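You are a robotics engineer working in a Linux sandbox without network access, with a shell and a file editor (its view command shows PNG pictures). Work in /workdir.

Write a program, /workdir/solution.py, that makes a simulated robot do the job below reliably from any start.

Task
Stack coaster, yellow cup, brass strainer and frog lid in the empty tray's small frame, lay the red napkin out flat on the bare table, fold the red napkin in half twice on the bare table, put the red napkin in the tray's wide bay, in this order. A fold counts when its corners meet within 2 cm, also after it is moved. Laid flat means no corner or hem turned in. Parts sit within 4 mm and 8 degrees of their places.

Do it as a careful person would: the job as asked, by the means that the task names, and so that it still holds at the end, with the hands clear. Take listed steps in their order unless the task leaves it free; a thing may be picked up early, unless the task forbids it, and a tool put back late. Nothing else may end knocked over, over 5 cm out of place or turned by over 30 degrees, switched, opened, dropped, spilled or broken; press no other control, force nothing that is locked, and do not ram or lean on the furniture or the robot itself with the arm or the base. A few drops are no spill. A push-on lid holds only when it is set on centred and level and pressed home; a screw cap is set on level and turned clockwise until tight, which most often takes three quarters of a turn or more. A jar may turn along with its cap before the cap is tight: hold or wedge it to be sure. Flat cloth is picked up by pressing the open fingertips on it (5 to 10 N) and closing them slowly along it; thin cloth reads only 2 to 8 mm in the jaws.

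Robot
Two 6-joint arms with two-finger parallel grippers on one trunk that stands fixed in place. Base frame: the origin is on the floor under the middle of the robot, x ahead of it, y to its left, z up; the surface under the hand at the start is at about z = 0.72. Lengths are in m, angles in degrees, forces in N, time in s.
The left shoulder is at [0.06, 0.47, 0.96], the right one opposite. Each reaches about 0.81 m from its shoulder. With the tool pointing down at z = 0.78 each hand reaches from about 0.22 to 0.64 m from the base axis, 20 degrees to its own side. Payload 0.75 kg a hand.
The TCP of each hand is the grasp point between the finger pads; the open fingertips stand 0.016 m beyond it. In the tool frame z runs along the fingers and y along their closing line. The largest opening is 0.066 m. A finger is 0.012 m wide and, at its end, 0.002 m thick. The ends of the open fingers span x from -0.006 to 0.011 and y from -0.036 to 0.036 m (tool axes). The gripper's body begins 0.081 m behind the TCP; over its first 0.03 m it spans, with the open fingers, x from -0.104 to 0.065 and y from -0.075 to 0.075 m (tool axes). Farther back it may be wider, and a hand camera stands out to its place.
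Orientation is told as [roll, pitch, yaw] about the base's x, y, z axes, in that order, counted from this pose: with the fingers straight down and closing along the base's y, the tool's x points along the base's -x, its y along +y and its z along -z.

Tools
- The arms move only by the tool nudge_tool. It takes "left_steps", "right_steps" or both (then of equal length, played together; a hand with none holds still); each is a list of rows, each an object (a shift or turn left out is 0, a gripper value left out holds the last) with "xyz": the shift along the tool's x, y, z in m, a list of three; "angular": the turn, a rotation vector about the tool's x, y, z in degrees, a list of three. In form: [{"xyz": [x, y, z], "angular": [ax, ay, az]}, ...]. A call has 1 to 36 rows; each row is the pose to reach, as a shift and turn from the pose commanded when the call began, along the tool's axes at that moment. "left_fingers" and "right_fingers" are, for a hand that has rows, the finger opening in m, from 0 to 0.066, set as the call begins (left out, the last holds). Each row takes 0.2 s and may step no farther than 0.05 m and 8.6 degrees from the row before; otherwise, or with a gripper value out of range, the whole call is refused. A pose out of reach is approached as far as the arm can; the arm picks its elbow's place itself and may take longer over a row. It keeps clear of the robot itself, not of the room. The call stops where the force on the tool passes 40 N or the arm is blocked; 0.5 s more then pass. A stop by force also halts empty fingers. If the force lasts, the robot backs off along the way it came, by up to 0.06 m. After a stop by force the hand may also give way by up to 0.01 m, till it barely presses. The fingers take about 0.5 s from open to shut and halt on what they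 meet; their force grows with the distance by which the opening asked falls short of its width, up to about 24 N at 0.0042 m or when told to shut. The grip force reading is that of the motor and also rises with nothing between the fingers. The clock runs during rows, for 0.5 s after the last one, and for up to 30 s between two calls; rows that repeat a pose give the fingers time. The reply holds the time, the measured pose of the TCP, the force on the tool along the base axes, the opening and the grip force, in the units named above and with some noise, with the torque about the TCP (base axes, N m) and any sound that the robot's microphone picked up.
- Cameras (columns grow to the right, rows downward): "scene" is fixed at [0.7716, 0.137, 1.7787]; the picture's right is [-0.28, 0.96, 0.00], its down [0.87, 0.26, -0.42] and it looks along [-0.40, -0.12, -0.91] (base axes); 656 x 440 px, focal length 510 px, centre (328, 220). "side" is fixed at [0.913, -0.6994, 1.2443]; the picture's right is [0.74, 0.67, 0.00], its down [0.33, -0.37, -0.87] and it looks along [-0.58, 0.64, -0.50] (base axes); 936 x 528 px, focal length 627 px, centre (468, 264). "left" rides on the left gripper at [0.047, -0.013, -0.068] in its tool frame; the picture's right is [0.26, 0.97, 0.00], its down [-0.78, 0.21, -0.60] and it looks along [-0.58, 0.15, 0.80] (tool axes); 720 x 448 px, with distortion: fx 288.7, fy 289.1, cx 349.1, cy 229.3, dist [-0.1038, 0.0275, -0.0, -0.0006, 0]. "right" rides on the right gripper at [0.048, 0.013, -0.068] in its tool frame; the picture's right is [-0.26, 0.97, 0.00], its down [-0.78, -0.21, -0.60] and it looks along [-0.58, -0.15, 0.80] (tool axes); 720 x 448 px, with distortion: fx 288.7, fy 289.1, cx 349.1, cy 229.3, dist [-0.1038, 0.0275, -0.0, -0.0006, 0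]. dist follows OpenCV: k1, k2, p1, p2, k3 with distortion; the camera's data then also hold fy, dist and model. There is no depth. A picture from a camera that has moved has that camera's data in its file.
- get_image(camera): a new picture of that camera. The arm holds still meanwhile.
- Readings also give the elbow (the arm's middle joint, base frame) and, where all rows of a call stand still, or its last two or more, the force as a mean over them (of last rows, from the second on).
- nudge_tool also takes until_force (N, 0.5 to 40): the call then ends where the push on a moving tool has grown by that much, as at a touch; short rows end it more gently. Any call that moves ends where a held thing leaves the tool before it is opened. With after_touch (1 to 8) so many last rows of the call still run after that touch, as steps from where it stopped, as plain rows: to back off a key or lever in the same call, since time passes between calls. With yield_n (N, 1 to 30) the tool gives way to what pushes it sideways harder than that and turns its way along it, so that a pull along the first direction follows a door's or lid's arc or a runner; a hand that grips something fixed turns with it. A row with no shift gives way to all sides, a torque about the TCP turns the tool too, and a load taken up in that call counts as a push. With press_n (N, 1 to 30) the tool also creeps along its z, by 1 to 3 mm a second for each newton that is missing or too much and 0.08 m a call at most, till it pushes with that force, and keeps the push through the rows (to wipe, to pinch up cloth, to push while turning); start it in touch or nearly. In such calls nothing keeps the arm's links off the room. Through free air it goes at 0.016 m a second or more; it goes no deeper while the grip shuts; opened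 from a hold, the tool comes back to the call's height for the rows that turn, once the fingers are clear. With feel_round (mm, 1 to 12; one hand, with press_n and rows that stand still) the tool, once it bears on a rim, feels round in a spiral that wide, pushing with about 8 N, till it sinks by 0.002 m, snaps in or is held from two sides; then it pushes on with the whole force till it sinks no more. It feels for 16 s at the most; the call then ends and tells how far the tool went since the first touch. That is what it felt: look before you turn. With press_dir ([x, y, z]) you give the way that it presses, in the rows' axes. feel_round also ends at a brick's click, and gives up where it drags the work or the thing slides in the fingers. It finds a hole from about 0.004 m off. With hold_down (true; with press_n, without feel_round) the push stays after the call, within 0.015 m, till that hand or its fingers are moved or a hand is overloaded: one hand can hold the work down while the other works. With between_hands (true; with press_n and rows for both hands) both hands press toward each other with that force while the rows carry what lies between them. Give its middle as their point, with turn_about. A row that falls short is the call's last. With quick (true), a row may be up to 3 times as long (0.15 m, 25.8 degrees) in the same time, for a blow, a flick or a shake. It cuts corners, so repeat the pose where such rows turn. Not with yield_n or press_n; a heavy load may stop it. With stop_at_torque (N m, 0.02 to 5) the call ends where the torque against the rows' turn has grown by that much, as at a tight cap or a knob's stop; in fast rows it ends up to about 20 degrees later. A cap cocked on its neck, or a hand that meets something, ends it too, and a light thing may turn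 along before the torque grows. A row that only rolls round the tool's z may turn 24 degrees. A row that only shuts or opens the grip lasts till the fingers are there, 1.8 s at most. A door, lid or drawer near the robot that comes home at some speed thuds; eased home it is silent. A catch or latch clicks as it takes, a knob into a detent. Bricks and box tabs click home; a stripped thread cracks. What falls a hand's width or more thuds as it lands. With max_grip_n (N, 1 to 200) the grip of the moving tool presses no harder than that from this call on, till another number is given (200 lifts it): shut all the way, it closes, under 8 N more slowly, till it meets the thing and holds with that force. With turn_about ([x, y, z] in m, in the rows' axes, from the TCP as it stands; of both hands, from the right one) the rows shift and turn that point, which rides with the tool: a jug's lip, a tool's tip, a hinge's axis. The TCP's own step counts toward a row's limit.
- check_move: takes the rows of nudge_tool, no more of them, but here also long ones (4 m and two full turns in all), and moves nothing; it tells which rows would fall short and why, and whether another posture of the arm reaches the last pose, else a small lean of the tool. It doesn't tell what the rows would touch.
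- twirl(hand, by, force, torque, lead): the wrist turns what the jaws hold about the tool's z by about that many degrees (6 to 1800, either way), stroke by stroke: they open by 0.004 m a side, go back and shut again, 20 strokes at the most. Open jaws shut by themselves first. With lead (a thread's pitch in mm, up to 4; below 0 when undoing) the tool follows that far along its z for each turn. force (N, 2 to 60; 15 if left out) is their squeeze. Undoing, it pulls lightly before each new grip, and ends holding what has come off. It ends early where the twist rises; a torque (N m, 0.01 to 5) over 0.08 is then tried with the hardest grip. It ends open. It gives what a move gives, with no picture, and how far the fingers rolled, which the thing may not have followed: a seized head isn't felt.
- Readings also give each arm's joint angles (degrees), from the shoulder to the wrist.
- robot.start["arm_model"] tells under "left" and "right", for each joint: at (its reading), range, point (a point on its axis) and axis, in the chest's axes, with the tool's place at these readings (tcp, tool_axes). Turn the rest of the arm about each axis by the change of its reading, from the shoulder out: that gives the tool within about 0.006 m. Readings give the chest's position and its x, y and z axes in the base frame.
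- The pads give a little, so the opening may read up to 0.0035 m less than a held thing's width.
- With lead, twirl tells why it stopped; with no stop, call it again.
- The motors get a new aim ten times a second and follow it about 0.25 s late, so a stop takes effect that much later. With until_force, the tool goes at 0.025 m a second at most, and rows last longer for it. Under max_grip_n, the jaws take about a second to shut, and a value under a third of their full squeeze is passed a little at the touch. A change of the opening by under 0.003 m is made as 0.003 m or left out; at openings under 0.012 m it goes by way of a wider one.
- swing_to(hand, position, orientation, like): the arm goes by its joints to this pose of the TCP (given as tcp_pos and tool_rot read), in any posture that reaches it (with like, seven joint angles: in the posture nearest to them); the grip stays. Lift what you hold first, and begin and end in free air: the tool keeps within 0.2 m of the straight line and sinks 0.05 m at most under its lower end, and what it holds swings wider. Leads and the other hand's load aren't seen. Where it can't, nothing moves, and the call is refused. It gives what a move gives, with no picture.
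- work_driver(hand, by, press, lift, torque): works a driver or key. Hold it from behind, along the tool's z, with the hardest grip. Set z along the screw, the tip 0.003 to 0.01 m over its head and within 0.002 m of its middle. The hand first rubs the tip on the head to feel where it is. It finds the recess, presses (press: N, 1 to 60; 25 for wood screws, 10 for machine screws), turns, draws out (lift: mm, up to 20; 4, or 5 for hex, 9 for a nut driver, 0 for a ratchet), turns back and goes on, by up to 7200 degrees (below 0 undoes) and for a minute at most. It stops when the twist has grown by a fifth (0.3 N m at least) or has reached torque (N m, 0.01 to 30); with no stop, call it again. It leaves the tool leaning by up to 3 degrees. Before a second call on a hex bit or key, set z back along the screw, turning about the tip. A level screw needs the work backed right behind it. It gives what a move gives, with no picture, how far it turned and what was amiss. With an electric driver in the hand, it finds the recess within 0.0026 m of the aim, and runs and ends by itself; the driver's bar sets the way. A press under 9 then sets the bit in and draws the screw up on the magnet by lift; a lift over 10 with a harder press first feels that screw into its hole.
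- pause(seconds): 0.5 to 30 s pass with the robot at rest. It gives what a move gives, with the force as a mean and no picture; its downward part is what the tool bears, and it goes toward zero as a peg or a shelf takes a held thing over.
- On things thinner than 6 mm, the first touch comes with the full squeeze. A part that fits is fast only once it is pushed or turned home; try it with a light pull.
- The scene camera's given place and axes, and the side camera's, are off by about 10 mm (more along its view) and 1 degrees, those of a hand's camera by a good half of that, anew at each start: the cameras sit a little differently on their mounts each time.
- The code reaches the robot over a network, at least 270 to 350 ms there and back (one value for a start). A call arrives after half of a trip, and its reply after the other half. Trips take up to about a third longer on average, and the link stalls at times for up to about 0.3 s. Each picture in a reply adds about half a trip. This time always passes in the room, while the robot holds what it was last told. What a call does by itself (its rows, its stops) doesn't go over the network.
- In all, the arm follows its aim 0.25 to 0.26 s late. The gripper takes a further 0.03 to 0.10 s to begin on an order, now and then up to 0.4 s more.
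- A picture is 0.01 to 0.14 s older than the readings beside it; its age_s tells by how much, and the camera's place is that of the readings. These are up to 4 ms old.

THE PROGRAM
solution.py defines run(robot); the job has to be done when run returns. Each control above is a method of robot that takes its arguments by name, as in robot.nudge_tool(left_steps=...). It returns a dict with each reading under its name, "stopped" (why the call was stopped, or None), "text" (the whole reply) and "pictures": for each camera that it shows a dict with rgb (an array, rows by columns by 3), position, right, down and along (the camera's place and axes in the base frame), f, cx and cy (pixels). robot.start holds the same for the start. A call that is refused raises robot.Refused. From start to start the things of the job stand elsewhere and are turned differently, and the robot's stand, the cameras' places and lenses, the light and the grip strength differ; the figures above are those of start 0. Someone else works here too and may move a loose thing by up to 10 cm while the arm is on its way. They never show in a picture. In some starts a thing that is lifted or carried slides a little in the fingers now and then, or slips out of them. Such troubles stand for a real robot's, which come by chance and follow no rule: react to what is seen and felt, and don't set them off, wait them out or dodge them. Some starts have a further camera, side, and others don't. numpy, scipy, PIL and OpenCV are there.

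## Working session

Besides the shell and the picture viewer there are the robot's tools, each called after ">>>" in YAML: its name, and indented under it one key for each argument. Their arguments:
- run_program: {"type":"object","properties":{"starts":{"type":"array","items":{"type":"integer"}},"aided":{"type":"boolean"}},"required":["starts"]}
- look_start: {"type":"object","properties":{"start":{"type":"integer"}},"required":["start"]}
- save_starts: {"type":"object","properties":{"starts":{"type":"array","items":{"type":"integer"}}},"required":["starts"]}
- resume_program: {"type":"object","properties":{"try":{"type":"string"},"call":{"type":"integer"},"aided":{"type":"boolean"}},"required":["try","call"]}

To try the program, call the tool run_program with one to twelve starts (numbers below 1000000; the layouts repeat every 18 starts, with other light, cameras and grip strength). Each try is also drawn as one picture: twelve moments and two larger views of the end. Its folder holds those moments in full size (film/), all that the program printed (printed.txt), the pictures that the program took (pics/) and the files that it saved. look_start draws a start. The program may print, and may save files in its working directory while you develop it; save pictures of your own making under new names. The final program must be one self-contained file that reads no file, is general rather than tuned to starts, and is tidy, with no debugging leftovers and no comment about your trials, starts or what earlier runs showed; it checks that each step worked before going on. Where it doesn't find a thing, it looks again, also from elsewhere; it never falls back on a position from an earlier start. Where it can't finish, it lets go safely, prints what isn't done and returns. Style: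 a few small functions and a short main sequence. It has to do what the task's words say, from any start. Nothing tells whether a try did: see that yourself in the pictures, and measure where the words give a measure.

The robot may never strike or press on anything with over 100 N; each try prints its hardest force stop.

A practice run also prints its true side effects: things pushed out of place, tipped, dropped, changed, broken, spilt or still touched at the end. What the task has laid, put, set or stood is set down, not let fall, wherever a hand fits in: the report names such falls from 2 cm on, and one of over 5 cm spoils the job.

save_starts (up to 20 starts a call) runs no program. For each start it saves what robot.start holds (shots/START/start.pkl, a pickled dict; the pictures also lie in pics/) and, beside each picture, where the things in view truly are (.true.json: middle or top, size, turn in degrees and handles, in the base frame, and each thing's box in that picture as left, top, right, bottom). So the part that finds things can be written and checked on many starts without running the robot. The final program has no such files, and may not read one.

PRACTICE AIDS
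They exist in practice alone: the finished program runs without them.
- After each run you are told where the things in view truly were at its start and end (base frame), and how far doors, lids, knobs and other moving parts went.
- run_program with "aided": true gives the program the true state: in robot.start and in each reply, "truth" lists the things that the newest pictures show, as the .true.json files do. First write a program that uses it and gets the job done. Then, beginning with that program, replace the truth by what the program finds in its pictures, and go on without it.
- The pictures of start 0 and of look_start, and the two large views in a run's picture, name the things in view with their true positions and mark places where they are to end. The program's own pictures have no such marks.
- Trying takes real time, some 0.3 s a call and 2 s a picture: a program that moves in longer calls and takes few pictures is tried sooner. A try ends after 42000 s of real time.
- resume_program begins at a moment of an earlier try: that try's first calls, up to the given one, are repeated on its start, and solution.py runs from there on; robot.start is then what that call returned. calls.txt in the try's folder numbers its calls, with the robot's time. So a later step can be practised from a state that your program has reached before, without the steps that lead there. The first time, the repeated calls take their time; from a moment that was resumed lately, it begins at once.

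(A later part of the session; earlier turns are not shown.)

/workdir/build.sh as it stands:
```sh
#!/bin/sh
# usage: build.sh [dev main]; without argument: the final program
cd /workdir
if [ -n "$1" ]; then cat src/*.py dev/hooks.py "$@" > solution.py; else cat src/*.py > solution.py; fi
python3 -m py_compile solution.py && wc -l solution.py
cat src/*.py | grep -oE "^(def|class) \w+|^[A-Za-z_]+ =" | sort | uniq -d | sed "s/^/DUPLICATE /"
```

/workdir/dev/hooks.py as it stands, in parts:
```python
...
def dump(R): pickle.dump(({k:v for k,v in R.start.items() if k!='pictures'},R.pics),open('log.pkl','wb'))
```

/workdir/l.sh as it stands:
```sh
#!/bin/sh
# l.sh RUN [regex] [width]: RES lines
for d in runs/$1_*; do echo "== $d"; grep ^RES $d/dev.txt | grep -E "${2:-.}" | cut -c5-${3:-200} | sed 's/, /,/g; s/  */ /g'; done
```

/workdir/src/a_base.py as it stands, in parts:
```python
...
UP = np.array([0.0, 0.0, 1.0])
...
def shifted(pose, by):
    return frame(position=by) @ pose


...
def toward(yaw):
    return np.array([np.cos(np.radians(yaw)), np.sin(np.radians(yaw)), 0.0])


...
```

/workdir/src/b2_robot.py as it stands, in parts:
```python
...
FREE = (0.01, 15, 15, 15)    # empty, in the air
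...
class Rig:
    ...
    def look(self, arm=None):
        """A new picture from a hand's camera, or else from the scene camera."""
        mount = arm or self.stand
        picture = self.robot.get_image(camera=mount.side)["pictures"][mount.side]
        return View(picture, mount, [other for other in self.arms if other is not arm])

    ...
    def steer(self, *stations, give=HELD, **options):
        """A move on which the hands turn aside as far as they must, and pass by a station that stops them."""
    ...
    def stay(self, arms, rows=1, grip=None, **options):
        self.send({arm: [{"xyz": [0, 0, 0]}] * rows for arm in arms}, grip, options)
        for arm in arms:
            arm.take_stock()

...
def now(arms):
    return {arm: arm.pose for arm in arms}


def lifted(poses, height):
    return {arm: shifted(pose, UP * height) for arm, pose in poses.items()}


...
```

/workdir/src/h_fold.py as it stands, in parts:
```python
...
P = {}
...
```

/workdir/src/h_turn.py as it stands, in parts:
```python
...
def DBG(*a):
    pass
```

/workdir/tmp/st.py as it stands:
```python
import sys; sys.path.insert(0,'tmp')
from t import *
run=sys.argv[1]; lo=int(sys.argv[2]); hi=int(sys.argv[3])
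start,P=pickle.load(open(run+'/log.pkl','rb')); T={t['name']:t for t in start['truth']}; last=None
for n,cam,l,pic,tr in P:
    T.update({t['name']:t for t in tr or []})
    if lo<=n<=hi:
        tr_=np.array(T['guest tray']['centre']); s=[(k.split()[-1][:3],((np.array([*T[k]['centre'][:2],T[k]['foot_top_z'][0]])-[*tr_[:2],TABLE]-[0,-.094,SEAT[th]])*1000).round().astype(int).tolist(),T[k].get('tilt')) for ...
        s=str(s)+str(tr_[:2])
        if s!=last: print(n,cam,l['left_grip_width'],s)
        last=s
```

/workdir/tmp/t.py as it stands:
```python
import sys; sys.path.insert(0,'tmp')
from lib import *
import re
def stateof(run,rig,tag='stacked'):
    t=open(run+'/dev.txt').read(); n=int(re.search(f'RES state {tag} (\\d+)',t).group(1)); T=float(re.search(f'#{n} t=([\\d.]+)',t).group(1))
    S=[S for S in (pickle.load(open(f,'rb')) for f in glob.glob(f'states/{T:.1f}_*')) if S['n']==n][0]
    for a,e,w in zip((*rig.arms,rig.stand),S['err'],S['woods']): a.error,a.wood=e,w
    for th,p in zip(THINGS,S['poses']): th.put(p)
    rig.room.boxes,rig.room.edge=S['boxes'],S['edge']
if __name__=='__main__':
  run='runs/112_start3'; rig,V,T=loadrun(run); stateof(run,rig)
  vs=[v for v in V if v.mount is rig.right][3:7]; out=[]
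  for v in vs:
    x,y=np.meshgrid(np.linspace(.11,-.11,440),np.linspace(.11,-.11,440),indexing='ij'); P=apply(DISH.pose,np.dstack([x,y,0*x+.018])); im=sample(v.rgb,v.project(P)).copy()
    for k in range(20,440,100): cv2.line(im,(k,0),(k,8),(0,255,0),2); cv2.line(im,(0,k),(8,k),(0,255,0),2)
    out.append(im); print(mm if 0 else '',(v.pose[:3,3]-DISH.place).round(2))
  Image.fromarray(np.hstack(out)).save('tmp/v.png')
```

```bash
cd /workdir; cat src/b2_robot.py
```

```text
# ---------------------------------------------------------------- the robot

# How readily a hand yields, as Room.ease takes it.
FREE = (0.01, 15, 15, 15)    # empty, in the air
HELD = (0, 15, 20, 15)       # with cloth in its fingers
LEVEL = (0, 0, 15, 4)        # both fingertips at one height


class Arm:
    """Kinematics of one arm, with its lag and the errors that its readings do not show."""

    JOINTS = [0, 1, 3, 4, 5, 6]
    # Spread of the errors: joint zeros (radians), base shift, camera shift and turn.
    SPREAD = np.array([.012, .008, .008, .04, .04, .05] + [.006] * 3 + [.004] * 3 + [.008] * 3)
    # How far friction lets each joint trail its command.
    PLAY = np.radians([.15, .65, .42, .1, .12, .1])

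    def __init__(self, side, start):
        model, chest = start["arm_model"][side], np.array(start["chest position"])
        self.side = side
        self.zero = np.radians(model["at"])[self.JOINTS]
        self.limits = np.radians(model["range"])[self.JOINTS]
        self.points = np.array(model["point"])[self.JOINTS] + chest
        self.axes = unit(np.array(model["axis"])[self.JOINTS])
        tool = Rotation.from_matrix(np.array(model["tool_axes"]).T).as_matrix()
        self.tool = frame(tool, model["tcp"] + chest) @ frame(position=UP * TIP)
        self.shoulder = self.points[1]
        self.error, self.wood = np.zeros(len(self.SPREAD)), None
        self.floor = 0.0             # how high the fingertips seem to be when they touch the table
        self.note(start)
        self.play = np.zeros(6)
        self.take_stock()

    def note(self, reply):
        angles = Rotation.from_euler("xyz", reply[self.side + "_tool_rot"], degrees=True)
        tcp = frame(angles.as_matrix() @ np.diag([-1.0, 1, -1]), reply[self.side + "_tcp_pos"])
        self.read = tcp @ frame(position=UP * TIP)
        self.joints = self.solve(self.read, np.radians(reply[self.side + "_joint angles"])[self.JOINTS])[0]
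        self.width = reply[self.side + "_grip_width"]

    def take_stock(self):
        """Counts what the hand has missed so far as done, so that the next move makes up for it."""
        self.sent = self.chain(self.joints + self.play)[0]

    def chain(self, joints):
        """The hand's pose, and a point and the axis of each joint."""
        pose, points, axes = np.eye(4), [], []
        for point, axis, angle in zip(self.points, self.axes, joints - self.zero):
            points.append(apply(pose, point))
            axes.append(pose[:3, :3] @ axis)
            spin = turn(axis * angle)
            pose = pose @ frame(spin, point - spin @ point)
        return pose @ self.tool, np.array(points), np.array(axes)

    def solve(self, pose, joints):
        """Joint angles near the given ones for a pose, and how far they miss it."""
        for _ in range(25):
            now, points, axes = self.chain(joints)
            miss = np.concatenate(gap(now, pose))
            if norm(miss) < 2e-5:
                break
            slope = np.hstack([np.cross(axes, now[:3, 3] - points), axes]).T
            step = slope.T @ np.linalg.solve(slope @ slope.T + 1e-4 * np.eye(6), miss)
            joints = np.clip(joints + step / max(1, 2 * norm(step)), *self.limits.T)
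        return joints, norm(miss)

    def posture(self, poses):
        """For a stack of hand poses: elbows, wrists, and the wrist's swing, bend and roll in degrees."""
        fingers = poses[:, :3, 2]
        wrist = poses[:, :3, 3] - 0.216 * fingers
        span = norm(wrist - self.shoulder)[:, None]
        out = (wrist - self.shoulder) / span
        hinge = unit(np.cross(UP, out))
        along = (span ** 2 + 0.306 ** 2 - 0.3 ** 2) / (2 * span)
        elbow = self.shoulder + out * along + np.cross(out, hinge) * np.sqrt(np.maximum(0.306 ** 2 - along ** 2, 0))
        fore = unit(wrist - elbow)
        axis = unit(np.cross(fore, fingers))
        swing, roll, flat = (np.arctan2(dot(np.cross(a, b), about), dot(a, b)) for a, b, about in (
            (hinge, axis, fore), (axis, poses[:, :3, 1], fingers), (hinge, poses[:, :3, 1], fingers)))
        bend = np.arccos(np.clip(dot(fore, fingers), -1, 1))
        return elbow, wrist, np.degrees([swing, bend, flat + wrap(roll - flat, 2 * np.pi)]).T

    def halfway(self, a, b):
        """A pose between two, on the way round that the wrist can roll."""
        outward = np.array([heading(pose[:3, 3] - self.shoulder) for pose in (a, b)])
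        first, last = outward + wrap([heading(pose[:3, 1]) - 90 for pose in (a, b)] - outward)
        half = np.r_[0, 0, 0, UP * np.radians(last - first) / 2]
        return between(nudged(a, half), nudged(b, -half), 0.5)

    def true_pose(self, joints, error):
        return shifted(self.chain(joints + error[:6])[0], error[6:9])

    @property
    def pose(self):
        return self.true_pose(self.joints, self.error)

    @property
    def tip(self):
        return self.pose[:3, 3]

    def pressing(self, force):
        """The options that make a call press straight down."""
        return {"press_n": force, "press_dir": (-self.pose[2, :3]).tolist()}

    def outline(self):
        """Centres and radii of balls that cover the whole arm."""
        elbow, wrist, _ = self.posture(self.pose[None])
        links = np.vstack([np.linspace(wrist[0], elbow[0], 12), np.linspace(elbow[0], self.shoulder, 10)])
        hand = Room.BALLS[:, :3] + np.outer(Room.BALLS[:, 4], [0, self.width / 2, 0])
        tips = [(0, side * self.width / 2, -back) for side in (-1, 1) for back in (.005, .017, .042)]
        return (np.vstack([apply(self.pose, np.vstack([hand, tips])), links]),
                np.r_[Room.BALLS[:, 3], [.005, .007, .012] * 2, [.03] * 12, [.045] * 10])

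    def lead(self, poses):
        """Commands that take the hand truly through the poses, each with the joints' share of play."""
        joints, anchor, play, last, out = self.joints, self.joints, self.play, self.sent, []
        for pose in poses:
            joints = self.solve(shifted(pose, -self.error[6:9]), joints + self.error[:6])[0] - self.error[:6]
            moved = np.abs(joints - anchor) > 0.001
            play = np.where(moved, self.PLAY * np.sign(joints - anchor), play)
            anchor = np.where(moved, joints, anchor)
            command = self.chain(anchor + play)[0]
            shift, spin = gap(last, command)
            last = between(last, command, 1 / max(1, norm(shift) / 0.046, norm(spin) / 0.11))
            out.append((last, play))
        return out

    def row(self, command):
        """The step from the last command to this one, as nudge_tool takes it."""
        step = frame(position=UP * TIP) @ np.linalg.inv(self.sent) @ command @ frame(position=-UP * TIP)
        return {"xyz": step[:3, 3].tolist(),
                "angular": Rotation.from_matrix(step[:3, :3]).as_rotvec(degrees=True).tolist()}


class Rig:
    """Both arms and the cameras."""

    def __init__(self, robot):
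        self.robot = robot
        self.left, self.right = Arm("left", robot.start), Arm("right", robot.start)
        self.arms = (self.left, self.right)
        self.room, self.stand = Room(), Stand()
        self.slipped = False         # whether the last call ended with a part slipping out of the fingers

    def look(self, arm=None):
        """A new picture from a hand's camera, or else from the scene camera."""
        mount = arm or self.stand
        picture = self.robot.get_image(camera=mount.side)["pictures"][mount.side]
        return View(picture, mount, [other for other in self.arms if other is not arm])

    def strain(self, stations):
        """By how much both hands would pass their limits at these stations, all in all."""
        poses = {arm: np.array([station[arm] for station in stations]) for arm in self.arms}
        return norm(self.room.strain(poses, {arm: arm.width for arm in self.arms}, self.arms).max(0))

    def ease(self, stations, give, grip=None):
        """The stations, changed so as to keep clear and in reach, and the worst strain that is left."""
        eased, change, worst = [], None, 0.0
        widths = {arm: arm.width if grip is None or arm not in stations[0] else grip for arm in self.arms}
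        for goals in stations:
            poses, change, strain = self.room.ease(now(self.arms) | goals, widths, {arm: give for arm in goals}, change)
            eased.append(poses)
            worst = max(worst, strain)
        return eased, worst

    def steer(self, *stations, give=HELD, **options):
        """A move on which the hands turn aside as far as they must, and pass by a station that stops them."""
        way = fill([now(stations[0]), *stations], 0.04, 12)
        way, strain = self.ease(way, give, options.get("grip"))
        if strain > Room.MARGIN:
            raise Trouble("no clear way for the arms")
        for attempt in range(3):
            if (through := self.move(*way, **options)) or self.slipped:
                return through
            reached = np.argmin([sum(norm(arm.tip - goal[:3, 3]) for arm, goal in goals.items()) for goals in way])
            way = way[reached + 2:] or way[-1:]
        return False

    def travel(self, goals, over=0.13, give=FREE, speed=0.17, **options):
        """Takes the hands up to a height over the table, across and down to their goals."""
        def raised(pose):
            return shifted(pose, UP * max(0, TABLE + over - pose[2, 3]))

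        first, last = ({arm: raised(poses[arm]) for arm in goals} for poses in (now(goals), goals))
        halfway = {arm: arm.halfway(first[arm], last[arm]) for arm in goals}
        return self.steer(first, halfway, last, goals, give=give, speed=speed, **options)

    def move(self, *stations, speed=0.14, grip=None, free=True, **options):
        """Takes the hands through stations, each a pose for every moving arm. True unless stopped.

        What a free move misses, the next one makes up for; not so where a touch may hold it back.
        """
        arms = list(stations[0])
        dense = fill([now(arms), *stations], 0.2 * speed, 5.0)
        plans = {arm: arm.lead([station[arm] for station in dense]) for arm in arms}
        for first in range(0, len(dense), 27):
            part = {arm: plan[first:first + 27] for arm, plan in plans.items()}
            if not self.send({arm: [arm.row(pose) for pose, _ in plan] for arm, plan in part.items()}, grip, options):
                return False
            for arm, plan in part.items():
                arm.sent, arm.play = plan[-1]
        for arm in arms:
            if free:
                arm.take_stock()
        return True

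    def send(self, rows, grip, options):
        call = dict(options)
        for arm in rows:
            call[arm.side + "_steps"] = rows[arm]
            if grip is not None:
                call[arm.side + "_fingers"] = float(grip)
        try:
            reply = self.robot.nudge_tool(**call)
        except self.robot.Refused as refusal:
            raise Trouble(f"a move was refused ({refusal})")
        self.slipped = "left the tool" in (reply["stopped"] or "") and any(arm.width > .04 for arm in rows)
        short = bool(reply["stopped"]) or "out of reach" in reply["text"]
        for arm in self.arms:
            arm.note(reply)
            if reply["stopped"] or (arm in rows and (short or "press_n" in options)):
                arm.take_stock()
        return not short

    def lower(self, goals, hover=0.005, within=0.0012, point=(0, 0, 0)):
        """Stops over the goals to correct what a point of the hand misses, then goes down. False if held up."""
        def off(arm):
            return norm(apply(arm.pose - goals[arm], point)[:2]) > within

        if not self.move(lifted(goals, hover), speed=0.045):
            return False
        for _ in range(4):
            if arms := list(filter(off, goals)):
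                self.move({arm: shifted(goals[arm], UP * (arm.tip[2] - goals[arm][2, 3] - .0005)) for arm in arms})
        return self.move(goals, speed=0.02, free=False) and all(arm.tip[2] < goals[arm][2, 3] + .004 for arm in goals)

    def stay(self, arms, rows=1, grip=None, **options):
        self.send({arm: [{"xyz": [0, 0, 0]}] * rows for arm in arms}, grip, options)
        for arm in arms:
            arm.take_stock()

    def press(self, arm, force, rows, grip=None, **options):
        self.stay([arm], rows, grip, **arm.pressing(force), **options)


def now(arms):
    return {arm: arm.pose for arm in arms}


def lifted(poses, height):
    return {arm: shifted(pose, UP * height) for arm, pose in poses.items()}


def fill(stations, shift, spin):
    """The stations after the first, with more between them so that no step exceeds shift or spin."""
    dense = []
    for last, goals in zip(stations, stations[1:]):
        gaps = [gap(last[arm], goals[arm]) for arm in goals]
        steps = max(1, int(np.ceil(max(max(norm(s) / shift, np.degrees(norm(r)) / spin) for s, r in gaps))))
        dense += [{arm: between(last[arm], goals[arm], (k + 1) / steps) for arm in goals} for k in range(steps)]
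    return dense
```

```bash
cd /workdir; cat b.sh; cat dev/x44.py; cat dev/var.py; grep -n "state" runs/227_start316/dev.txt runs/227_start316/printed.txt | head; grep -n "def savestate" -A22 dev/*.py | head -50
```

```text
#!/bin/sh
cd /workdir; rm -rf tmp/lock; mkdir tmp/lock; ./build.sh dev/st.py dev/pt.py dev/log3.py dev/var.py dev/x44.py "$@"
def run(robot):
    P.update(popq() if robot.start['t']>1 else variant(robot)); log('RES P',P)
    R,rig,tag,X=begin(robot,P.get('force')); HAS.update(rig=rig,o1=X.get('o1'))
    try:
        if tag is None:
            survey(rig)
            for p in PARTS: stack(rig,p)
            park(rig); rig.look(); log('RES final',[trel(p)[:2] for p in PARTS]); sv('stacked'); tag='stacked'
        if tag in('stacked','laid'): lay_out(rig); fold_once(rig); tag='t1'
        if tag=='t1':
            if not overview(rig).fills(.283,.143,.035): raise Trouble('F1')
            fold_again(rig)
            if not overview(rig).fills(.145,.14,.04): raise Trouble('F2')
        try: stow(rig)
        finally: look_over(rig); h_stow(0,rig)
    except Trouble as e: log('RES Trouble',e); tc()
    except Exception: log('RES Error',traceback.format_exc()[-600:])
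    dump(R)
VAR=[dict(arc=((1,-.001),)),dict(arc=((.3,.011),(.75,0),(1,-.002)))]
def variant(robot):
    for k in range(999):
        try: os.mkdir(f'/workdir/tmp/lock/{k}'); break
        except FileExistsError: pass
    return dict(lay=6,pics=0)|VAR[k%len(VAR)]
runs/227_start316/dev.txt:364:RES state stacked 172
runs/227_start316/dev.txt:498:RES state laid 230
runs/227_start316/dev.txt:664:RES state t1 282
runs/227_start316/dev.txt:790:RES state t2 335
```

```bash
cd /workdir; grep -n "0.026" runs/227_start316/calls.txt | cut -c1-200 | head; grep -n "0.026" runs/227_start309/calls.txt | cut -c1-200 | head; sed -n 1,3p runs/227_start316/calls.txt | cut -c1-250; ./l.sh 227 '.' 200 | sed -n '/317/,/318/p' | tail -30
```

```text
1 4.5 s nudge_tool
2 4.8 s get_image
3 10.2 s nudge_tool
 eased [[0,0,5]] [0.0092]
 pinched 0.0022 hd-268 t14>25 [30,123,9] moved [[-1,-1,-1],[-2,0,0],[1,4,3],[-2,0,-1]] [(130,-11.0),(131,-11.2),(127,-12.2),(125,-12.6)]
 sight ([-19,-6],[[21,7,1],[14,1,5],[2,17,1]])
 slide hd-0 t51>-110 [76,49,-7] [-10,107,23] [[21,7,1],[14,2,5],[2,18,1],[84,13,19]]
 slide hd11 t54>-115 [72,56,12] [48,113,5] [[21,7,1],[14,1,5],[1,19,1],[79,14,19]]
 slide hd11 t56>-119 [71,62,13] [49,109,28] [[21,7,1],[14,1,5],[1,19,2],[80,17,16]]
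 slide hd3 t49>-95 [66,42,10] [50,29,14] [[21,7,3],[15,2,9],[23,3,39],[99,35,5]]
 taken True [0.0016,0.0022] [[-20,44,-18],[-24,44,-26],[-21,0,-39],[12,-16,52]] [62,29,100,56]
 overview 0.0179 [140,140] 1 0.91 [134,120,134,127] (0.26,0.754)
end -1 [433,-69] -89 [[3,0,1],[-4,-5,4],[-13,4,1],[68,19,13]]
 crease [-8,136]
 eased [[0,-1,1]] [0.0088]
 pinched 0.0047 hd-269 t15>20 [36,122,3] moved [[0,-4,0],[1,-4,0],[-4,6,0],[-1,12,-5]] [(128,-13.0),(129,-13.1),(126,-14.0),(125,-14.1)]
 sight ([-21,-10],[[24,8,1],[17,2,4],[2,19,1],[-2,37,11]])
 slide hd21 t45>-95 [78,33,7] [-15,112,16] [[23,10,1],[16,5,4],[2,22,1],[-1,40,10]]
 slide hd21 t48>-100 [72,38,18] [47,113,4] [[21,13,1],[15,8,4],[1,27,1],[-2,45,12]]
 slide hd29 t51>-104 [76,43,19] [48,114,23] [[19,16,1],[12,10,5],[-2,31,3],[-3,44,14]]
 slide hd1 t46>-96 [57,46,17] [52,28,21] [[47,-3,20],[55,-5,37],[32,12,46],[24,30,60]]
 taken True [0.0029,0.0022] [[-29,2,-8],[-29,-5,-15],[-10,0,-33],[9,-6,-47]] [64,28,105,56]
 carry up 0.0029 hd-3 t36>-12 [-41,-313,180] [[-28,4,-9],[-29,-6,-18],[-8,1,-33],[10,1,-46]]
 carry lay 0.0029 hd-0 t30>-8 [-5,-30,157] [[-28,3,-9],[-29,-5,-17],[-8,2,-32],[12,2,-46]]
 carry lay 0.0029 hd-0 t31>-64 [20,31,102] [[-27,0,-9],[-28,-7,-17],[-7,-2,-33],[13,-1,-47]]
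 carry lay 0.0029 hd0 t42>-72 [45,73,27] [[-29,0,-8],[-31,-3,-17],[-9,-3,-34],[10,-3,-47]]
 off [465,326] [[1,-4,7],[-1,4,13],[-23,13,7],[-39,17,12]] tip [-44,13,75]
 overview 0.0186 [142,155] 4 0.85 [145,120,136,123] (0.27,0.751)
STOW 3D 45 xy 44 [[17,-11,7],[15,-4,13],[-8,5,7],[-24,9,12]] box [-71,-77] [77,60] (0.27,0.751)
== runs/227_start317
P {'lay': 6,'pics': 0,'arc': ((0.3,0.011),(0.75,0),(1,-0.002))}
Trouble the strainer does not sit in its place
== runs/227_start318
```

```bash
cd /workdir; cat dev/st.py | head -70; grep -n "def popq" -A8 dev/*.py; sed -n 770,792p runs/227_start316/dev.txt | cut -c1-200; sed -n 325,336p runs/227_start316/calls.txt
```

```text
# ---- states and cloth logging
def skey(r): return f"/workdir/states/{r['t']:.1f}_{r['left_joint angles'][0]:.0f}_{r['right_joint angles'][1]:.0f}.pkl"
def save(rig,tag,**extra):
    R=SPY[0]; rig.send({a:[{"xyz":[0,0,0]}] for a in rig.arms},None,{}); M=(*rig.arms,rig.stand)
    pickle.dump(dict(err=[a.error for a in M],poses=[th.pose for th in THINGS],boxes=rig.room.boxes,edge=rig.room.edge,woods=[a.wood for a in M],model=R.start['arm_model'],n=R.n,tag=tag,extra=extra,floor=[a.floor for a in rig.arms],play=[a.play for a in rig.arms],sent=[a.sent for a in rig.arms]),open(skey(R.last),'wb'))
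    log('RES state',tag,R.n)
def begin(robot,force=None):
    R=Spy(robot); SPY.append(R)
    if R.start['t']<1: return R,Rig(R),None,{}
    import glob
    key=lambda f:np.array([float(x) for x in f.split('/')[-1][:-4].split('_')])
    fs=sorted(glob.glob('/workdir/states/*.pkl'),key=lambda f:np.abs(key(f)-key(skey(R.start))).sum())
    if force: fs=glob.glob(f'/workdir/states/{force}*.pkl')
    log('state file',fs[0],skey(R.start))
    S=pickle.load(open(fs[0],'rb')); R.start=dict(R.start); R.start['arm_model']=S['model']; rig=Rig(R); R.n=S['n']
    for a,e,w in zip((*rig.arms,rig.stand),S['err'],S['woods']): a.error,a.wood=e,w
    for th,p in zip(THINGS,S['poses']): th.put(p)
    for a,p,s in zip(rig.arms,S.get('play',[]),S.get('sent',[])):
        if not force: a.play,a.sent=p,s
    for a,f in zip(rig.arms,S.get('floor',[])): a.floor=f
    rig.room.boxes,rig.room.edge=S['boxes'],S['edge']
    return R,rig,S['tag'],S['extra']
HAS={}
def tc(pic=True):
    """true corners in the model's frame"""
    R=SPY[0]
    if pic:
        if HAS.get('side',True):
            try: R.get_image(camera='side')
            except Exception: HAS['side']=False; R.n-=0
        if not HAS.get('side',True): R.get_image(camera='scene')
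    if 'red napkin' not in R.T: return np.zeros((4,3))
    g=(TRAY.place-tfoot(TRAY))*[1,1,0]
    return np.array(R.T['red napkin']['own_corners'])+np.nan_to_num(g)
def tn(): t=SPY[0].T.get('red napkin',{}); return t.get('lies_open'),t.get('top_z')
def sloc(st,v): v=np.asarray(v); return mm([v@st.along,v@st.across,v[2]])
def nearest(c,p): return int(np.argmin(norm((c-p)[:,:2])))
def wide(c): return int(max(norm(a-b) for a in c for b in c)*1000)
TOPS=[]
def top(view,mid,h=.003,r=.16):
    x,y=np.meshgrid(np.arange(r,-r,-r/150),np.arange(r,-r,-r/150),indexing='ij'); pts=np.dstack([x+mid[0],y+mid[1],0*x+TABLE+h])
    im=sample(view.rgb,view.project(pts)).copy(); TOPS.append(im); cv2.imwrite(f'top{len(TOPS):02d}.png',im[...,::-1])
dev/hooks.py:61:def popq():
dev/hooks.py-62-    L=open('/workdir/dev/q.txt').read().strip().split('\n'); open('/workdir/dev/q.txt','w').write('\n'.join(L[1:])+'\n'); log('RES Q',L[0]); return eval(L[0])
dev/hooks.py-63-EDGE=.011; FLOOR={'left':.0005,'right':.005}
dev/hooks.py-64-def cpose(p,yaw,lean):
dev/hooks.py-65-    g=hand_pose(np.zeros(3),yaw,lean); return shifted(g,np.array(p)-apply(g,[EDGE,0,0]))
dev/hooks.py-66-def spose(a,corner,yaw,lean,bite,z=0):
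dev/hooks.py-67-    for le in np.arange(lean,61,2.):
dev/hooks.py-68-        inn=min(.017,.003/np.tan(np.radians(max(le,1))))
dev/hooks.py-69-        g=cpose(at_height(np.array([corner[0],corner[1],0])+toward(yaw)*(bite-inn),FLOOR[a.side]+z),yaw,le)
RES  off [433, 36] [[-3, -3, 4], [3, 3, 9], [-17, -80, 18], [-20, -85, 7]] tip [8, -64, 16]
   ease 0.9 ['hd45 t26>-30', 'hd0 t23>37']
#329 t=620.0 rt=1096 12 {} l:[0.3009, 0.1033, 0.7448][-23.1, -4.8, 56.4] F[2.0, -4.3, -5.3] w0.0257 r:[0.4299, 0.0514, 0.7513][11.8, -19.4, 0.5] F[-6.9, -10.6, 3.4] w0.0259  
   miss l [-0.3  0.3 -0.8]
   miss r [-2.   2.5  0.6]
#330 pic {'camera': 'side'}
RES  off [433, 36] [[-3, -3, 4], [3, 3, 9], [-19, -80, 18], [-23, -85, 6]] tip [6, 21, 15]
   ease 0.4 ['hd45 t26>-30', 'hd1 t23>37']
#331 t=622.3 rt=1099 4 {} l:[0.2954, 0.1019, 0.8127][-22.2, -3.3, 55.9] F[-0.1, 0.6, -6.0] w0.0257 r:[0.4304, 0.0513, 0.8169][12.3, -19.7, 0.0] F[6.3, 9.1, -4.4] w0.0259  
   miss l [0.5 0.  0.2]
   miss r [ 0.3  0.2 -4.3]
   ease 0.3 ['hd-70 t0>0', 'hd70 t0>106']
#332 t=628.8 rt=1103 27 {'left_fingers': 0.066, 'right_fingers': 0.066} l:[0.1471, 0.2249, 0.9905][-6.3, 2.1, -66.0] F[2.3, -6.6, 0.3] w0.0659 r:[0.1593, -0.2277, 0.9932][-2.2, -0.2, 73.8] F[3.8, 7.1,
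   miss l [-0.8  0.1  2.7]
   miss r [ 0.5 -4.6  4.5]
#333 pic {'camera': 'scene'}
RES  overview 0.0164 [129, 139] 2 0.91 [133, 114, 134, 123] (0.25, 0.753)
#334 pic {'camera': 'side'}
RES F2 True 3D 91 xy 91 [[8, 39, 4], [14, 44, 9], [-9, -39, 18], [-12, -44, 6]]
#335 t=631.3 rt=1106 1 {} l:[0.147, 0.2253, 0.9903][-6.2, 2.1, -66.1] F[1.3, -4.6, 0.7] w0.0659 r:[0.1591, -0.2281, 0.993][-2.2, -0.2, 73.8] F[2.8, 5.4, 0.9] w0.0659  ['left_mean force: [2.35, -4.55, 
RES state t2 335
#336 pic {'camera': 'scene'}
RES  overview 0.0164 [130, 140] 2 0.9 [133, 114, 136, 125] (0.25, 0.753)
325 613.9 s nudge_tool
326 614.3 s get_image
327 615.8 s nudge_tool
328 616.1 s get_image
329 620.0 s nudge_tool
330 620.4 s get_image
331 622.3 s nudge_tool
332 628.8 s nudge_tool
333 629.2 s get_image
334 630.0 s get_image
335 631.3 s nudge_tool
336 631.6 s get_image
```

```bash
cd /workdir; cat src/e_stack.py; grep -v "^ *[0-9]* t=\|nudge" runs/227_start317/dev.txt | cut -c1-220 | tail -40
```

```text
# ---------------------------------------------------------------- the stack

# Height of the fingertips over a part's foot when it is held, and of its foot over the table in the stack.
GRIP = {COASTER: .0038, CUP: .031, STRAINER: .0235, LID: .0035}
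SEAT = {COASTER: .006, CUP: .020, STRAINER: .048, LID: .0735}
# How much of a part's outline shows clearly when it sits in its place.
CLEARLY = {COASTER: .62, CUP: .6, STRAINER: .55, LID: .5}
NO_WAY = 1e4


def seat(part):
    """The part's pose in the stack."""
    return TRAY.pose @ frame(position=[0, -.094, SEAT[part]])


def grip_pose(part, place, yaw, lean):
    sine = np.sin(np.radians(lean))
    return hand_pose(place + UP * (GRIP[part] + .007 * abs(sine)) + toward(yaw) * .006 * sine, yaw, lean)


def easiest(rig, arm, part, pose, lean, slack=0, stretch=0):
    """The heading at which the arm grips a part in this pose most easily, and what that costs."""
    outward = heading(pose[:3, 3] - arm.shoulder)
    turns = np.arange(-90, 91, 10) if part.round else np.add.outer([0, 180], [-slack, 0, slack]).ravel()
    yaws = outward + wrap(turns + (0 if part.round else heading(pose[:3, 0]) - outward))
    poses = [shifted(grip_pose(part, pose[:3, 3], yaw, lean), UP * rise) for yaw in yaws for rise in (0, .05)]
    over = rig.room.arm_strain(arm, np.array(poses), OPEN, stretch)[1].reshape(len(yaws), -1).max(1)
    costs = 3000 * np.maximum(over + .012, 0) + np.abs(yaws - outward) / 10 + NO_WAY * (over > .003)
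    costs += 0 if part.round else 2 * np.abs(wrap(turns, 180))
    return costs.min(), yaws[costs.argmin()]


def plan_grip(rig, part, start, goal, stretch=0):
    """The cost, arm, lean and headings of the best grip to take a part up and set it down at the goal."""
    plans = []
    for arm in rig.arms:
        for lean in range(-40, 56 if part is CUP else 46, 5):
            cost, taken = easiest(rig, arm, part, start, lean, 9, stretch)
            more, put = easiest(rig, arm, part, goal, lean)
            plans.append((cost + more + abs(lean - 5) + 20 * (arm is rig.right), arm, lean, taken, put))
    return min(plans, key=lambda plan: plan[0])


def find_again(rig, part):
    """Looks for a part that is not where it was, first with the scene camera, then with the hands'."""
    for view in lookouts(rig, look_over(rig)):
        for pose in find_parts(view, [part], DISH.place - [.25, .1, 0], TRAY.place + [.38, .2, 0]).values():
            stacked = norm((pose - seat(part))[:2, 3]) < .03
            rise = (SEAT[part] if stacked else .007) * (rig.room.top_near(pose[:3, 3], 0) > TABLE)
            if part.seek([view], shifted(pose, UP * rise), part.LYING / 6) > 0.3:
                return
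    raise Trouble(f"cannot find the {part.name}")


def still_there(part, view):
    """Refines a part's place in a picture. False if it is not to be seen near where it was."""
    before = part.pose
    return part.seek([view], before, part.LYING / 6) > 0.25 + 12 * norm(part.place - before[:3, 3])


def holds(arm):
    return 0.046 < arm.width < 0.059


def take(rig, arm, part, yaw, lean):
    """Looks at a part on the way down to it, grips and lifts it. False if it had moved or is not held."""
    for rise in (.1, .02 + part.height):
        pose = shifted(grip_pose(part, part.place, yaw, lean), UP * rise)
        rig.travel({arm: pose if rise < .1 else aimed(pose[:3, 3] - UP * rise, yaw, lean, rise)},
                   over=.13 * (rise == .1), grip=OPEN)
        if part.place[2] < TABLE + .04 and not still_there(part, rig.look(arm)):
            return False
    goal = {arm: grip_pose(part, part.place, yaw, lean)}
    if rig.move(lifted(goal, .025), speed=0.07) and rig.lower(goal, within=.002):
        rig.stay([arm], grip=0, max_grip_n=22)
    across = level([0, 0, 0], heading(arm.pose[:3, 1]) - 90)
    centred = part.place + across[:3, 1] * ((arm.tip - part.place) @ across[:3, 1])
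    part.in_hand = np.linalg.inv(arm.pose) @ shifted(across, centred)
    rig.move(lifted(now([arm]), .025), speed=0.06, grip=None if holds(arm) else OPEN)
    return holds(arm)


def in_hand(rig, arm, part):
    """Measures how the part sits in the fingers."""
    part.put(arm.pose @ part.in_hand, part.LOOSE * (1 if part.round else np.array([1, .3, 1, .2, 1, .3])))
    if part.fit([rig.look(arm)], (24, 16, 10, 6, 4, 3)) > 0.25:
        part.in_hand = np.linalg.inv(arm.pose) @ part.pose


def carry(rig, arm, part, end):
    """Takes the held part to just above the hand's end pose, on the lowest way round or over the other things."""
    def route(aside):
        bend = {arm: shifted(arm.halfway(arm.pose, end), np.cross(unit(end[:3, 3] - arm.tip), UP) * aside)}
        way = [now([arm]), *fill([now([arm]), bend, {arm: end}], 0.02, 12)]
        feet = np.array([(station[arm] @ part.in_hand)[:3, 3] for station in way])
        rises = np.array([min(rig.room.top_near(foot, part.half.max() + .03) - TABLE, .085) for foot in feet]) + .018
        way, strain = rig.ease([lifted(*pair) for pair in zip(way, TABLE + rises - feet[:, 2])], give)
        return rises.sum() + 100 * max(strain, .002) + (feet[1:, 0].min() < rig.room.edge + .05), way

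    give = (0.003, 10, 10, 5)
    rig.steer(*min(map(route, (0, .05, -.05, .1, -.1)), key=lambda option: option[0])[1], give=give, speed=0.12)


def set_down(rig, arm, part, goal, yaw):
    """Carries the held part to its goal and sets it down there. False if it is lost on the way."""
    def hand(rise):
        spin = yaw + 90 - heading((goal @ np.linalg.inv(part.in_hand))[:3, 1])
        spin = spin if part.round else 180 * round(spin / 180)
        return {arm: shifted(goal @ level([0, 0, 0], spin) @ np.linalg.inv(part.in_hand), UP * rise)}

    carry(rig, arm, part, hand(0)[arm])
    clear = rig.room.top_near(goal[:3, 3], 0) - goal[2, 3]
    for rise in (.024, .012):
        if not holds(arm):
            rig.stay([arm], grip=OPEN)
            return False
        rig.move(hand(clear + rise), speed=0.06)
        in_hand(rig, arm, part)
    for attempt in range(3):
        rig.lower(end := hand(.002 * (part is LID)), min(clear, .003) + .005, .0008, part.in_hand[:3, 3])
        if norm((arm.pose @ part.in_hand - goal)[:2, 3]) < .0014:
            break
    part.put(arm.pose @ part.in_hand)
    if arm.tip[2] > end[arm][2, 3] + .0025:
        rig.move(now([arm]))
    rig.stay([arm], grip=arm.width + .008)
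    rig.move(lifted(now([arm]), .02), speed=0.04)
    rig.move(lifted(now([arm]), .03), grip=OPEN)
    return True


def drag(rig, part, goal):
    """Draws a flat part over the table with shut fingertips."""
    arm = rig.left
    touch = unit(at_height(arm.shoulder - part.place, -TABLE)) * .01 + UP * part.hull[:, 2].max()
    outward, places = heading(part.place - arm.shoulder), np.linspace(part.place, goal[:3, 3], 5)
    way, strain = min((rig.ease([{arm: hand_pose(place + touch, outward + side, 30)} for place in places], HELD, 0)
                       for side in (0, 45, 90)), key=lambda way: max(way[1], .002))
    if strain > Room.MARGIN:
        raise Trouble(f"cannot reach the {part.name}")
    rig.travel({arm: way[0][arm] @ frame(position=[.01, 0, -.07])}, grip=OPEN)
    if still_there(part, rig.look(arm)):
        rig.move(lifted(way[0], .02), lifted(way[0], .003), grip=0, speed=0.04)
        rig.press(arm, 4, 4)
        rig.move(*[lifted(station, arm.tip[2] - way[0][arm][2, 3]) for station in way[1:]], speed=0.04, **arm.pressing(4))
        rig.steer(lifted(now([arm]), .04), speed=0.08)


def bring_nearer(rig, part):
    """Moves a part that no hand can take to the stack to a free spot from which one can."""
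    options = []
    for way in range(90, 300, 30):
        for distance in np.arange(.025, .23, .025):
            goal = shifted(part.pose, toward(way) * distance)
            if max(rig.room.top_near(point, .012) for point in apply(goal, part.hull[4::9])) == TABLE:
                cost, *plan = plan_grip(rig, part, part.pose, goal, .018) if part.round else [0]
                options.append((cost + plan_grip(rig, part, goal, seat(part))[0] + 200 * distance, goal, plan))
            elif not part.round:
                break
    cost, goal, plan = min(options, key=lambda option: option[0], default=(NO_WAY, None, None))
    if cost >= NO_WAY:
        raise Trouble(f"cannot reach the {part.name}")
    if part.round:
        shift(rig, part, goal, *plan)
    else:
        drag(rig, part, goal)


def shift(rig, part, goal, arm, lean, taken, put):
    park(rig, [other for other in rig.arms if other is not arm])
    return take(rig, arm, part, taken, lean) and set_down(rig, arm, part, goal, put)


def seated(rig, arm, part, attempt):
    """Measures a part on the stack from two sides, and tells whether it sits in its place."""
    goal, views = seat(part), []
    outward = heading(goal[:3, 3] - arm.shoulder)
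    for side in (-45, 35):
        rig.travel({arm: aimed(goal[:3, 3] + UP * part.height, outward + side, 0, .085)}, over=0)
        views.append(rig.look(arm))
    TRAY.put(TRAY.pose, TRAY.LYING / 4)
    TRAY.fit([view.without(part) for view in views])
    shape, sway = BORE if part is STRAINER else part, .12 if part is CUP else .005
    shape.put(seat(part), np.array([.003, .003, .001, sway, sway, .03]))
    clear = shape.fit(views, (8, 5, 4, 3)) > CLEARLY[part] - .05 * min(attempt, 3)
    centred = norm(shape.error[:2]) < .0028 + .0002 * attempt
    good = clear and centred and norm(shape.error[3:5]) < .056 and abs(shape.error[5]) < .02
    if not good:
        shape.seek(views, seat(part), part.LOOSE * [1, 1, .3, 1, 1, 2])
    part.put(level(apply(shape.pose, UP * part.height) - UP * part.height, shape.yaw))
    return good


def stack(rig, part):
    """Puts one part on the stack."""
    mark(rig.room, *PARTS)
    del rig.room.boxes[part.name]
    put_down = count()
    for attempt in range(10):
        cost, *plan = plan_grip(rig, part, part.pose, seat(part))
        if cost >= NO_WAY:
            bring_nearer(rig, part)
        if cost >= NO_WAY or not shift(rig, part, seat(part), *plan):
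            find_again(rig, part)
        elif seated(rig, plan[0], part, next(put_down)):
            return mark(rig.room, part)
    raise Trouble(f"the {part.name} does not sit in its place")
   miss l [ 1.7 -1.2  1.9]
#186 pic {'camera': 'left'}
#187 t=348.5 rt=318 2 {} l:[0.4544, 0.1834, 0.7856][0.5, -3.3, -43.1] F[2.2, 0.0, 4.0] w0.066  
   miss l [-0.6 -1.6  0.8]
#188 t=350.0 rt=319 3 {} l:[0.4519, 0.1861, 0.7609][0.4, -2.1, -42.9] F[-5.8, 3.8, 3.8] w0.066  
   miss l [-3.2  1.3 -4. ]
#189 t=351.0 rt=320 1 {} l:[0.4562, 0.1847, 0.7611][0.4, -3.4, -42.9] F[-4.5, 1.9, 3.5] w0.066  
   miss l [ 1.4 -0.4  0.9]
#190 t=352.1 rt=321 1 {} l:[0.4568, 0.1837, 0.7611][0.5, -3.7, -42.8] F[2.2, -1.1, 2.7] w0.066  
   miss l [ 2.  -1.4  1.4]
#191 t=353.9 rt=322 1 {'max_grip_n': 22, 'left_fingers': 0.0} l:[0.4564, 0.1838, 0.7608][0.3, -3.6, -42.5] F[-2.7, 2.2, 4.9] w0.0403  ['left_mean force: [-1.48, 1.39, 2.98]', 'right_mean force: [0.04, 0.14, -0.02]']
#192 t=355.4 rt=323 3 {'left_fingers': 0.066} l:[0.4558, 0.184, 0.7826][0.4, -3.5, -42.4] F[0.3, -0.3, -6.2] w0.066  
   miss l [-0.7  0.3 -3.2]
   ease 0.0 ['hd-70 t0>0']
#193 t=359.0 rt=326 14 {'left_fingers': 0.066} l:[0.1639, 0.2247, 0.9909][0.8, 1.0, -77.7] F[3.6, -7.1, 0.1] w0.066  
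   miss l [2.3 3.9 3.5]
#194 pic {'camera': 'scene'}
   ease 0.0 ['hd-35 t5>-35']
#195 t=364.3 rt=330 18 {'left_fingers': 0.066} l:[0.4363, 0.1982, 0.8481][-0.1, -1.3, -42.3] F[-8.2, 5.0, 0.2] w0.066  
   miss l [ -8.6   1.6 -10.3]
#196 pic {'camera': 'left'}
   ease 0.0 ['hd-35 t5>-35']
#197 t=366.4 rt=333 4 {'left_fingers': 0.066} l:[0.4606, 0.1837, 0.8085][0.4, -4.1, -42.9] F[-4.4, 3.6, 1.3] w0.066  
   miss l [ 5.8 -2.8  3.8]
#198 pic {'camera': 'left'}
#199 t=368.2 rt=334 2 {} l:[0.4548, 0.1855, 0.7855][0.4, -3.1, -42.9] F[2.8, -1.0, 3.8] w0.066  
   miss l [-1.3 -1.3  0.7]
#200 t=369.6 rt=335 3 {} l:[0.455, 0.1873, 0.764][0.5, -3.1, -42.6] F[0.7, 0.0, 3.7] w0.066  
   miss l [-0.9  0.4 -0.8]
#201 t=370.9 rt=336 2 {} l:[0.4565, 0.1877, 0.7607][0.3, -3.3, -42.7] F[-8.4, 4.9, 2.9] w0.066  
   miss l [0.6 0.8 0.9]
#202 t=373.2 rt=339 1 {'max_grip_n': 22, 'left_fingers': 0.0} l:[0.4583, 0.1864, 0.7608][0.3, -3.4, -42.6] F[-5.5, 3.4, 2.8] w0.0404  ['left_mean force: [-6.31, 4.21, 2.7]', 'right_mean force: [-0.01, -0.13, 0.25]']
#203 t=374.6 rt=340 3 {'left_fingers': 0.066} l:[0.4583, 0.1868, 0.7852][0.4, -3.5, -42.7] F[4.4, -3.8, -5.9] w0.066  
   miss l [-0.1  0.5 -0.6]
   ease 0.0 ['hd-70 t0>0']
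#204 t=378.3 rt=342 14 {'left_fingers': 0.066} l:[0.1624, 0.2212, 0.9908][0.2, 1.7, -77.0] F[3.8, -6.9, 1.0] w0.066  
   miss l [0.5 0.6 3.3]
#205 pic {'camera': 'scene'}
RES Trouble the strainer does not sit in its place
#206 pic {'camera': 'side'}
```

```bash
cd /workdir; grep -n "fingers': 0.0}\|stopped\|left the" runs/227_start317/dev.txt | cut -c1-260 | head -12; python3 tmp/mm2.py 2 '227_317:196' '227_317:205'
```

```text
70:#34 t=75.2 rt=84 1 {'max_grip_n': 22, 'left_fingers': 0.0} l:[0.563, 0.3535, 0.7386][-1.3, 0.3, -82.0] F[2.3, -0.2, 5.3] w0.053  ['left_mean force: [2.33, -0.03, 3.51]', 'right_mean force: [1.6, 3.98, -0.34]']
79:#36 t=82.7 rt=95 21 {} l:[0.3923, 0.3266, 0.7767][1.1, 0.6, -8.2] F[-2.6, 1.7, 0.2] w0.0119 stopped in row 21 (left hand): the held thing left the tool; the commanded pose is now the measured one ['stopped in row 21 (left hand): the held thing left the tool
100:#47 t=103.4 rt=112 1 {'max_grip_n': 22, 'left_fingers': 0.0} l:[0.4106, 0.3303, 0.7471][0.5, -3.5, -15.3] F[-4.7, 1.3, 3.8] w0.0532  ['left_mean force: [-4.76, 1.68, 3.52]', 'right_mean force: [-0.46, -1.43, -0.36]']
158:#75 t=145.4 rt=148 1 {'max_grip_n': 22, 'left_fingers': 0.0} l:[0.6255, 0.1917, 0.7653][3.3, -22.9, -34.3] F[-9.6, 4.2, 4.0] w0.0534  ['left_mean force: [-5.41, 2.89, 2.71]', 'right_mean force: [-0.05, -0.32, 0.25]']
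210:#100 t=185.2 rt=185 1 {'max_grip_n': 22, 'left_fingers': 0.0} l:[0.4584, 0.2043, 0.7602][0.5, -3.4, -40.9] F[-6.8, 5.3, 2.6] w0.0511  ['left_mean force: [-7.45, 4.46, 2.76]', 'right_mean force: [0.15, -0.06, -0.11]']
219:#102 t=190.3 rt=190 11 {} l:[0.3985, 0.3112, 0.8545][0.4, -3.2, -32.2] F[1.6, -0.9, 0.4] w0.007 stopped in row 11 (left hand): the held thing left the tool; the commanded pose is now the measured one ['stopped in row 11 (left hand): the held thing left the
240:#113 t=210.5 rt=206 1 {'max_grip_n': 22, 'left_fingers': 0.0} l:[0.4423, 0.1759, 0.7571][0.6, -3.2, -44.3] F[-0.5, 0.5, 3.9] w0.0379  ['left_mean force: [-0.2, 0.17, 2.32]', 'right_mean force: [-0.03, -0.04, -0.05]']
261:#124 t=231.4 rt=223 1 {'max_grip_n': 22, 'left_fingers': 0.0} l:[0.4439, 0.1753, 0.7574][0.1, -3.0, -44.3] F[-2.4, 0.6, 3.5] w0.0388  ['left_mean force: [-1.01, 0.9, 3.09]', 'right_mean force: [-0.13, -0.03, 0.21]']
282:#135 t=252.2 rt=239 1 {'max_grip_n': 22, 'left_fingers': 0.0} l:[0.4473, 0.1763, 0.7589][0.5, -3.2, -44.2] F[-6.5, 5.4, 2.3] w0.0396  ['left_mean force: [-6.45, 4.98, 2.55]', 'right_mean force: [0.1, 0.08, 0.07]']
303:#146 t=273.0 rt=257 1 {'max_grip_n': 22, 'left_fingers': 0.0} l:[0.4491, 0.1772, 0.761][0.5, -3.5, -44.1] F[0.5, -0.7, 4.5] w0.04  ['left_mean force: [0.3, -0.6, 3.63]', 'right_mean force: [-0.1, 0.16, 0.04]']
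324:#157 t=293.1 rt=272 1 {'max_grip_n': 22, 'left_fingers': 0.0} l:[0.452, 0.179, 0.7604][0.6, -3.3, -43.7] F[-5.3, 4.1, 2.1] w0.0404  ['left_mean force: [-5.73, 4.35, 2.73]', 'right_mean force: [0.09, -0.05, 0.21]']
345:#168 t=313.5 rt=288 1 {'max_grip_n': 22, 'left_fingers': 0.0} l:[0.4535, 0.1808, 0.7584][0.5, -3.2, -43.6] F[-5.9, 3.7, 3.5] w0.0404  ['left_mean force: [-6.08, 4.36, 2.81]', 'right_mean force: [0.28, 0.11, -0.09]']
```

View /workdir/tmp/v.png

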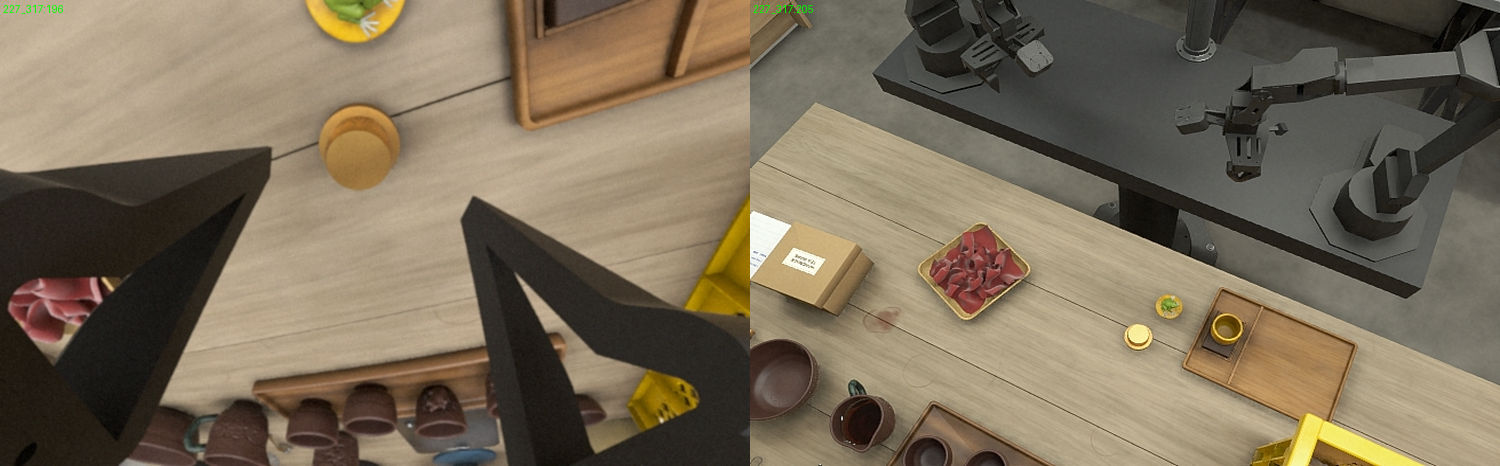

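```bash
cd /workdir; grep -n "^#282 " runs/227_start316/dev.txt | cut -c1-80; ls states | grep "^631.3"; 
python3 - <<'E'
import re
s=open('dev/x44.py').read()
s=s.replace("    try:\n        if tag is None:","    try:\n        if 'x' in P: eval(P['x']); dump(R); return\n        if tag is None:")
s='''def rel(rig,wl=.026,wr=.012,order='both',way=.083,z=0,speed=.04):
    G=(.002,15,20,15); Y=toward(90)
    if z: rig.steer({rig.right:shifted(rig.right.pose,UP*z)},give=G,speed=.04,free=False)
    for arms in {'both':[rig.arms],'rl':[[rig.right],[rig.left]],'lr':[[rig.left],[rig.right]]}[order]:
        for a in arms[::-1]: rig.stay([a],grip=wl if a is rig.left else wr)
        DBG('off',rig.right); rig.look(rig.right)
        for sh in (.3,.7):
            rig.steer({a:shifted(a.pose,Y*way*sh) for a in arms},give=G,speed=speed); DBG('off',rig.right); rig.look(rig.right)
    rig.steer(lifted(now(rig.arms),.07),give=FREE); DBG('off',rig.right); rig.look(rig.right)
'''+s
open('dev/x44.py','w').write(s)
E
cat > dev/q.txt <<'E'
dict(force='631.3',x="rel(rig,wr=.012)")
E
./b.sh
```

```text
663:#282 t=548.3 rt=890 1 {} l:[0.1483, 0.2262, 0.9905][-6.2, 1.8, -66.4] F[2.9,
631.3_66_-17.pkl
2267 solution.py
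```

>>> resume_program:
  try: "227_start316"
  call: 326
  aided: true

```text
start 316: the program ran to its end; ended at 628 s after 13 calls; force stops 0; side effects: none; picture: runs/228_start316/film.png
truly, at the start (base frame, m): wooden coaster middle [0.609, 0.16, 0.728], turned -112.0 degrees; yellow guest cup middle [0.548, 0.054, 0.745], turned -56.0 degrees; brass strainer middle [0.45, -0.07, 0.736], turned -137.0 degrees; frog lid middle [0.358, -0.062, 0.737], turned 112.0 degrees; red napkin middle [0.439, -0.402, 0.738], its own corners [[0.39, -0.308, 0.749], [0.342, -0.437, 0.748], [0.489, -0.497, 0.725], [0.532, -0.353, 0.73]], 31% lying open; bare table top [0.493, -0.06, 0.72], turned -90.0 degrees; tray's wide bay top [0.385, 0.264, 0.726], turned -90.0 degrees; bamboo dish middle [0.441, -0.403, 0.731], turned -108.0 degrees; guest tray middle [0.385, 0.22, 0.728], turned -90.0 degrees; box lid middle [0.62, -0.63, 0.806], turned -85.0 degrees; spare wooden slat middle [0.691, 0.285, 0.886], turned -90.0 degrees
truly, at the end (base frame, m): wooden coaster middle [0.384, 0.127, 0.734], turned -90.0 degrees; yellow guest cup middle [0.385, 0.127, 0.765], turned -94.0 degrees; brass strainer middle [0.383, 0.127, 0.784], turned -171.0 degrees; frog lid middle [0.384, 0.127, 0.811], turned 84.0 degrees; red napkin middle [0.349, -0.031, 0.725], its own corners [[0.424, 0.035, 0.729], [0.42, 0.029, 0.723], [0.378, 0.054, 0.727], [0.374, 0.054, 0.721]], 27% lying open; bare table top [0.493, -0.06, 0.72], turned -90.0 degrees; tray's wide bay top [0.385, 0.264, 0.726], turned -90.0 degrees; guest tray middle [0.385, 0.22, 0.728], turned -90.0 degrees; spare wooden slat middle [0.692, 0.285, 0.886], turned -90.0 degrees; white-rimmed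 tasting cup middle [0.795, 0.053, 0.754], turned -160.0 degrees; pitted tasting cup middle [0.827, -0.042, 0.756], turned 175.0 degrees; moss-glazed tasting cup middle [0.799, -0.131, 0.754], turned 150.0 degrees; wooden tea tray middle [0.815, -0.085, 0.73], turned -91.0 degrees; white tea cup middle [0.702, 0.358, 0.872], turned 145.0 degrees; two-frog rock figurine middle [0.781, 0.323, 0.823], turned -90.0 degrees
```

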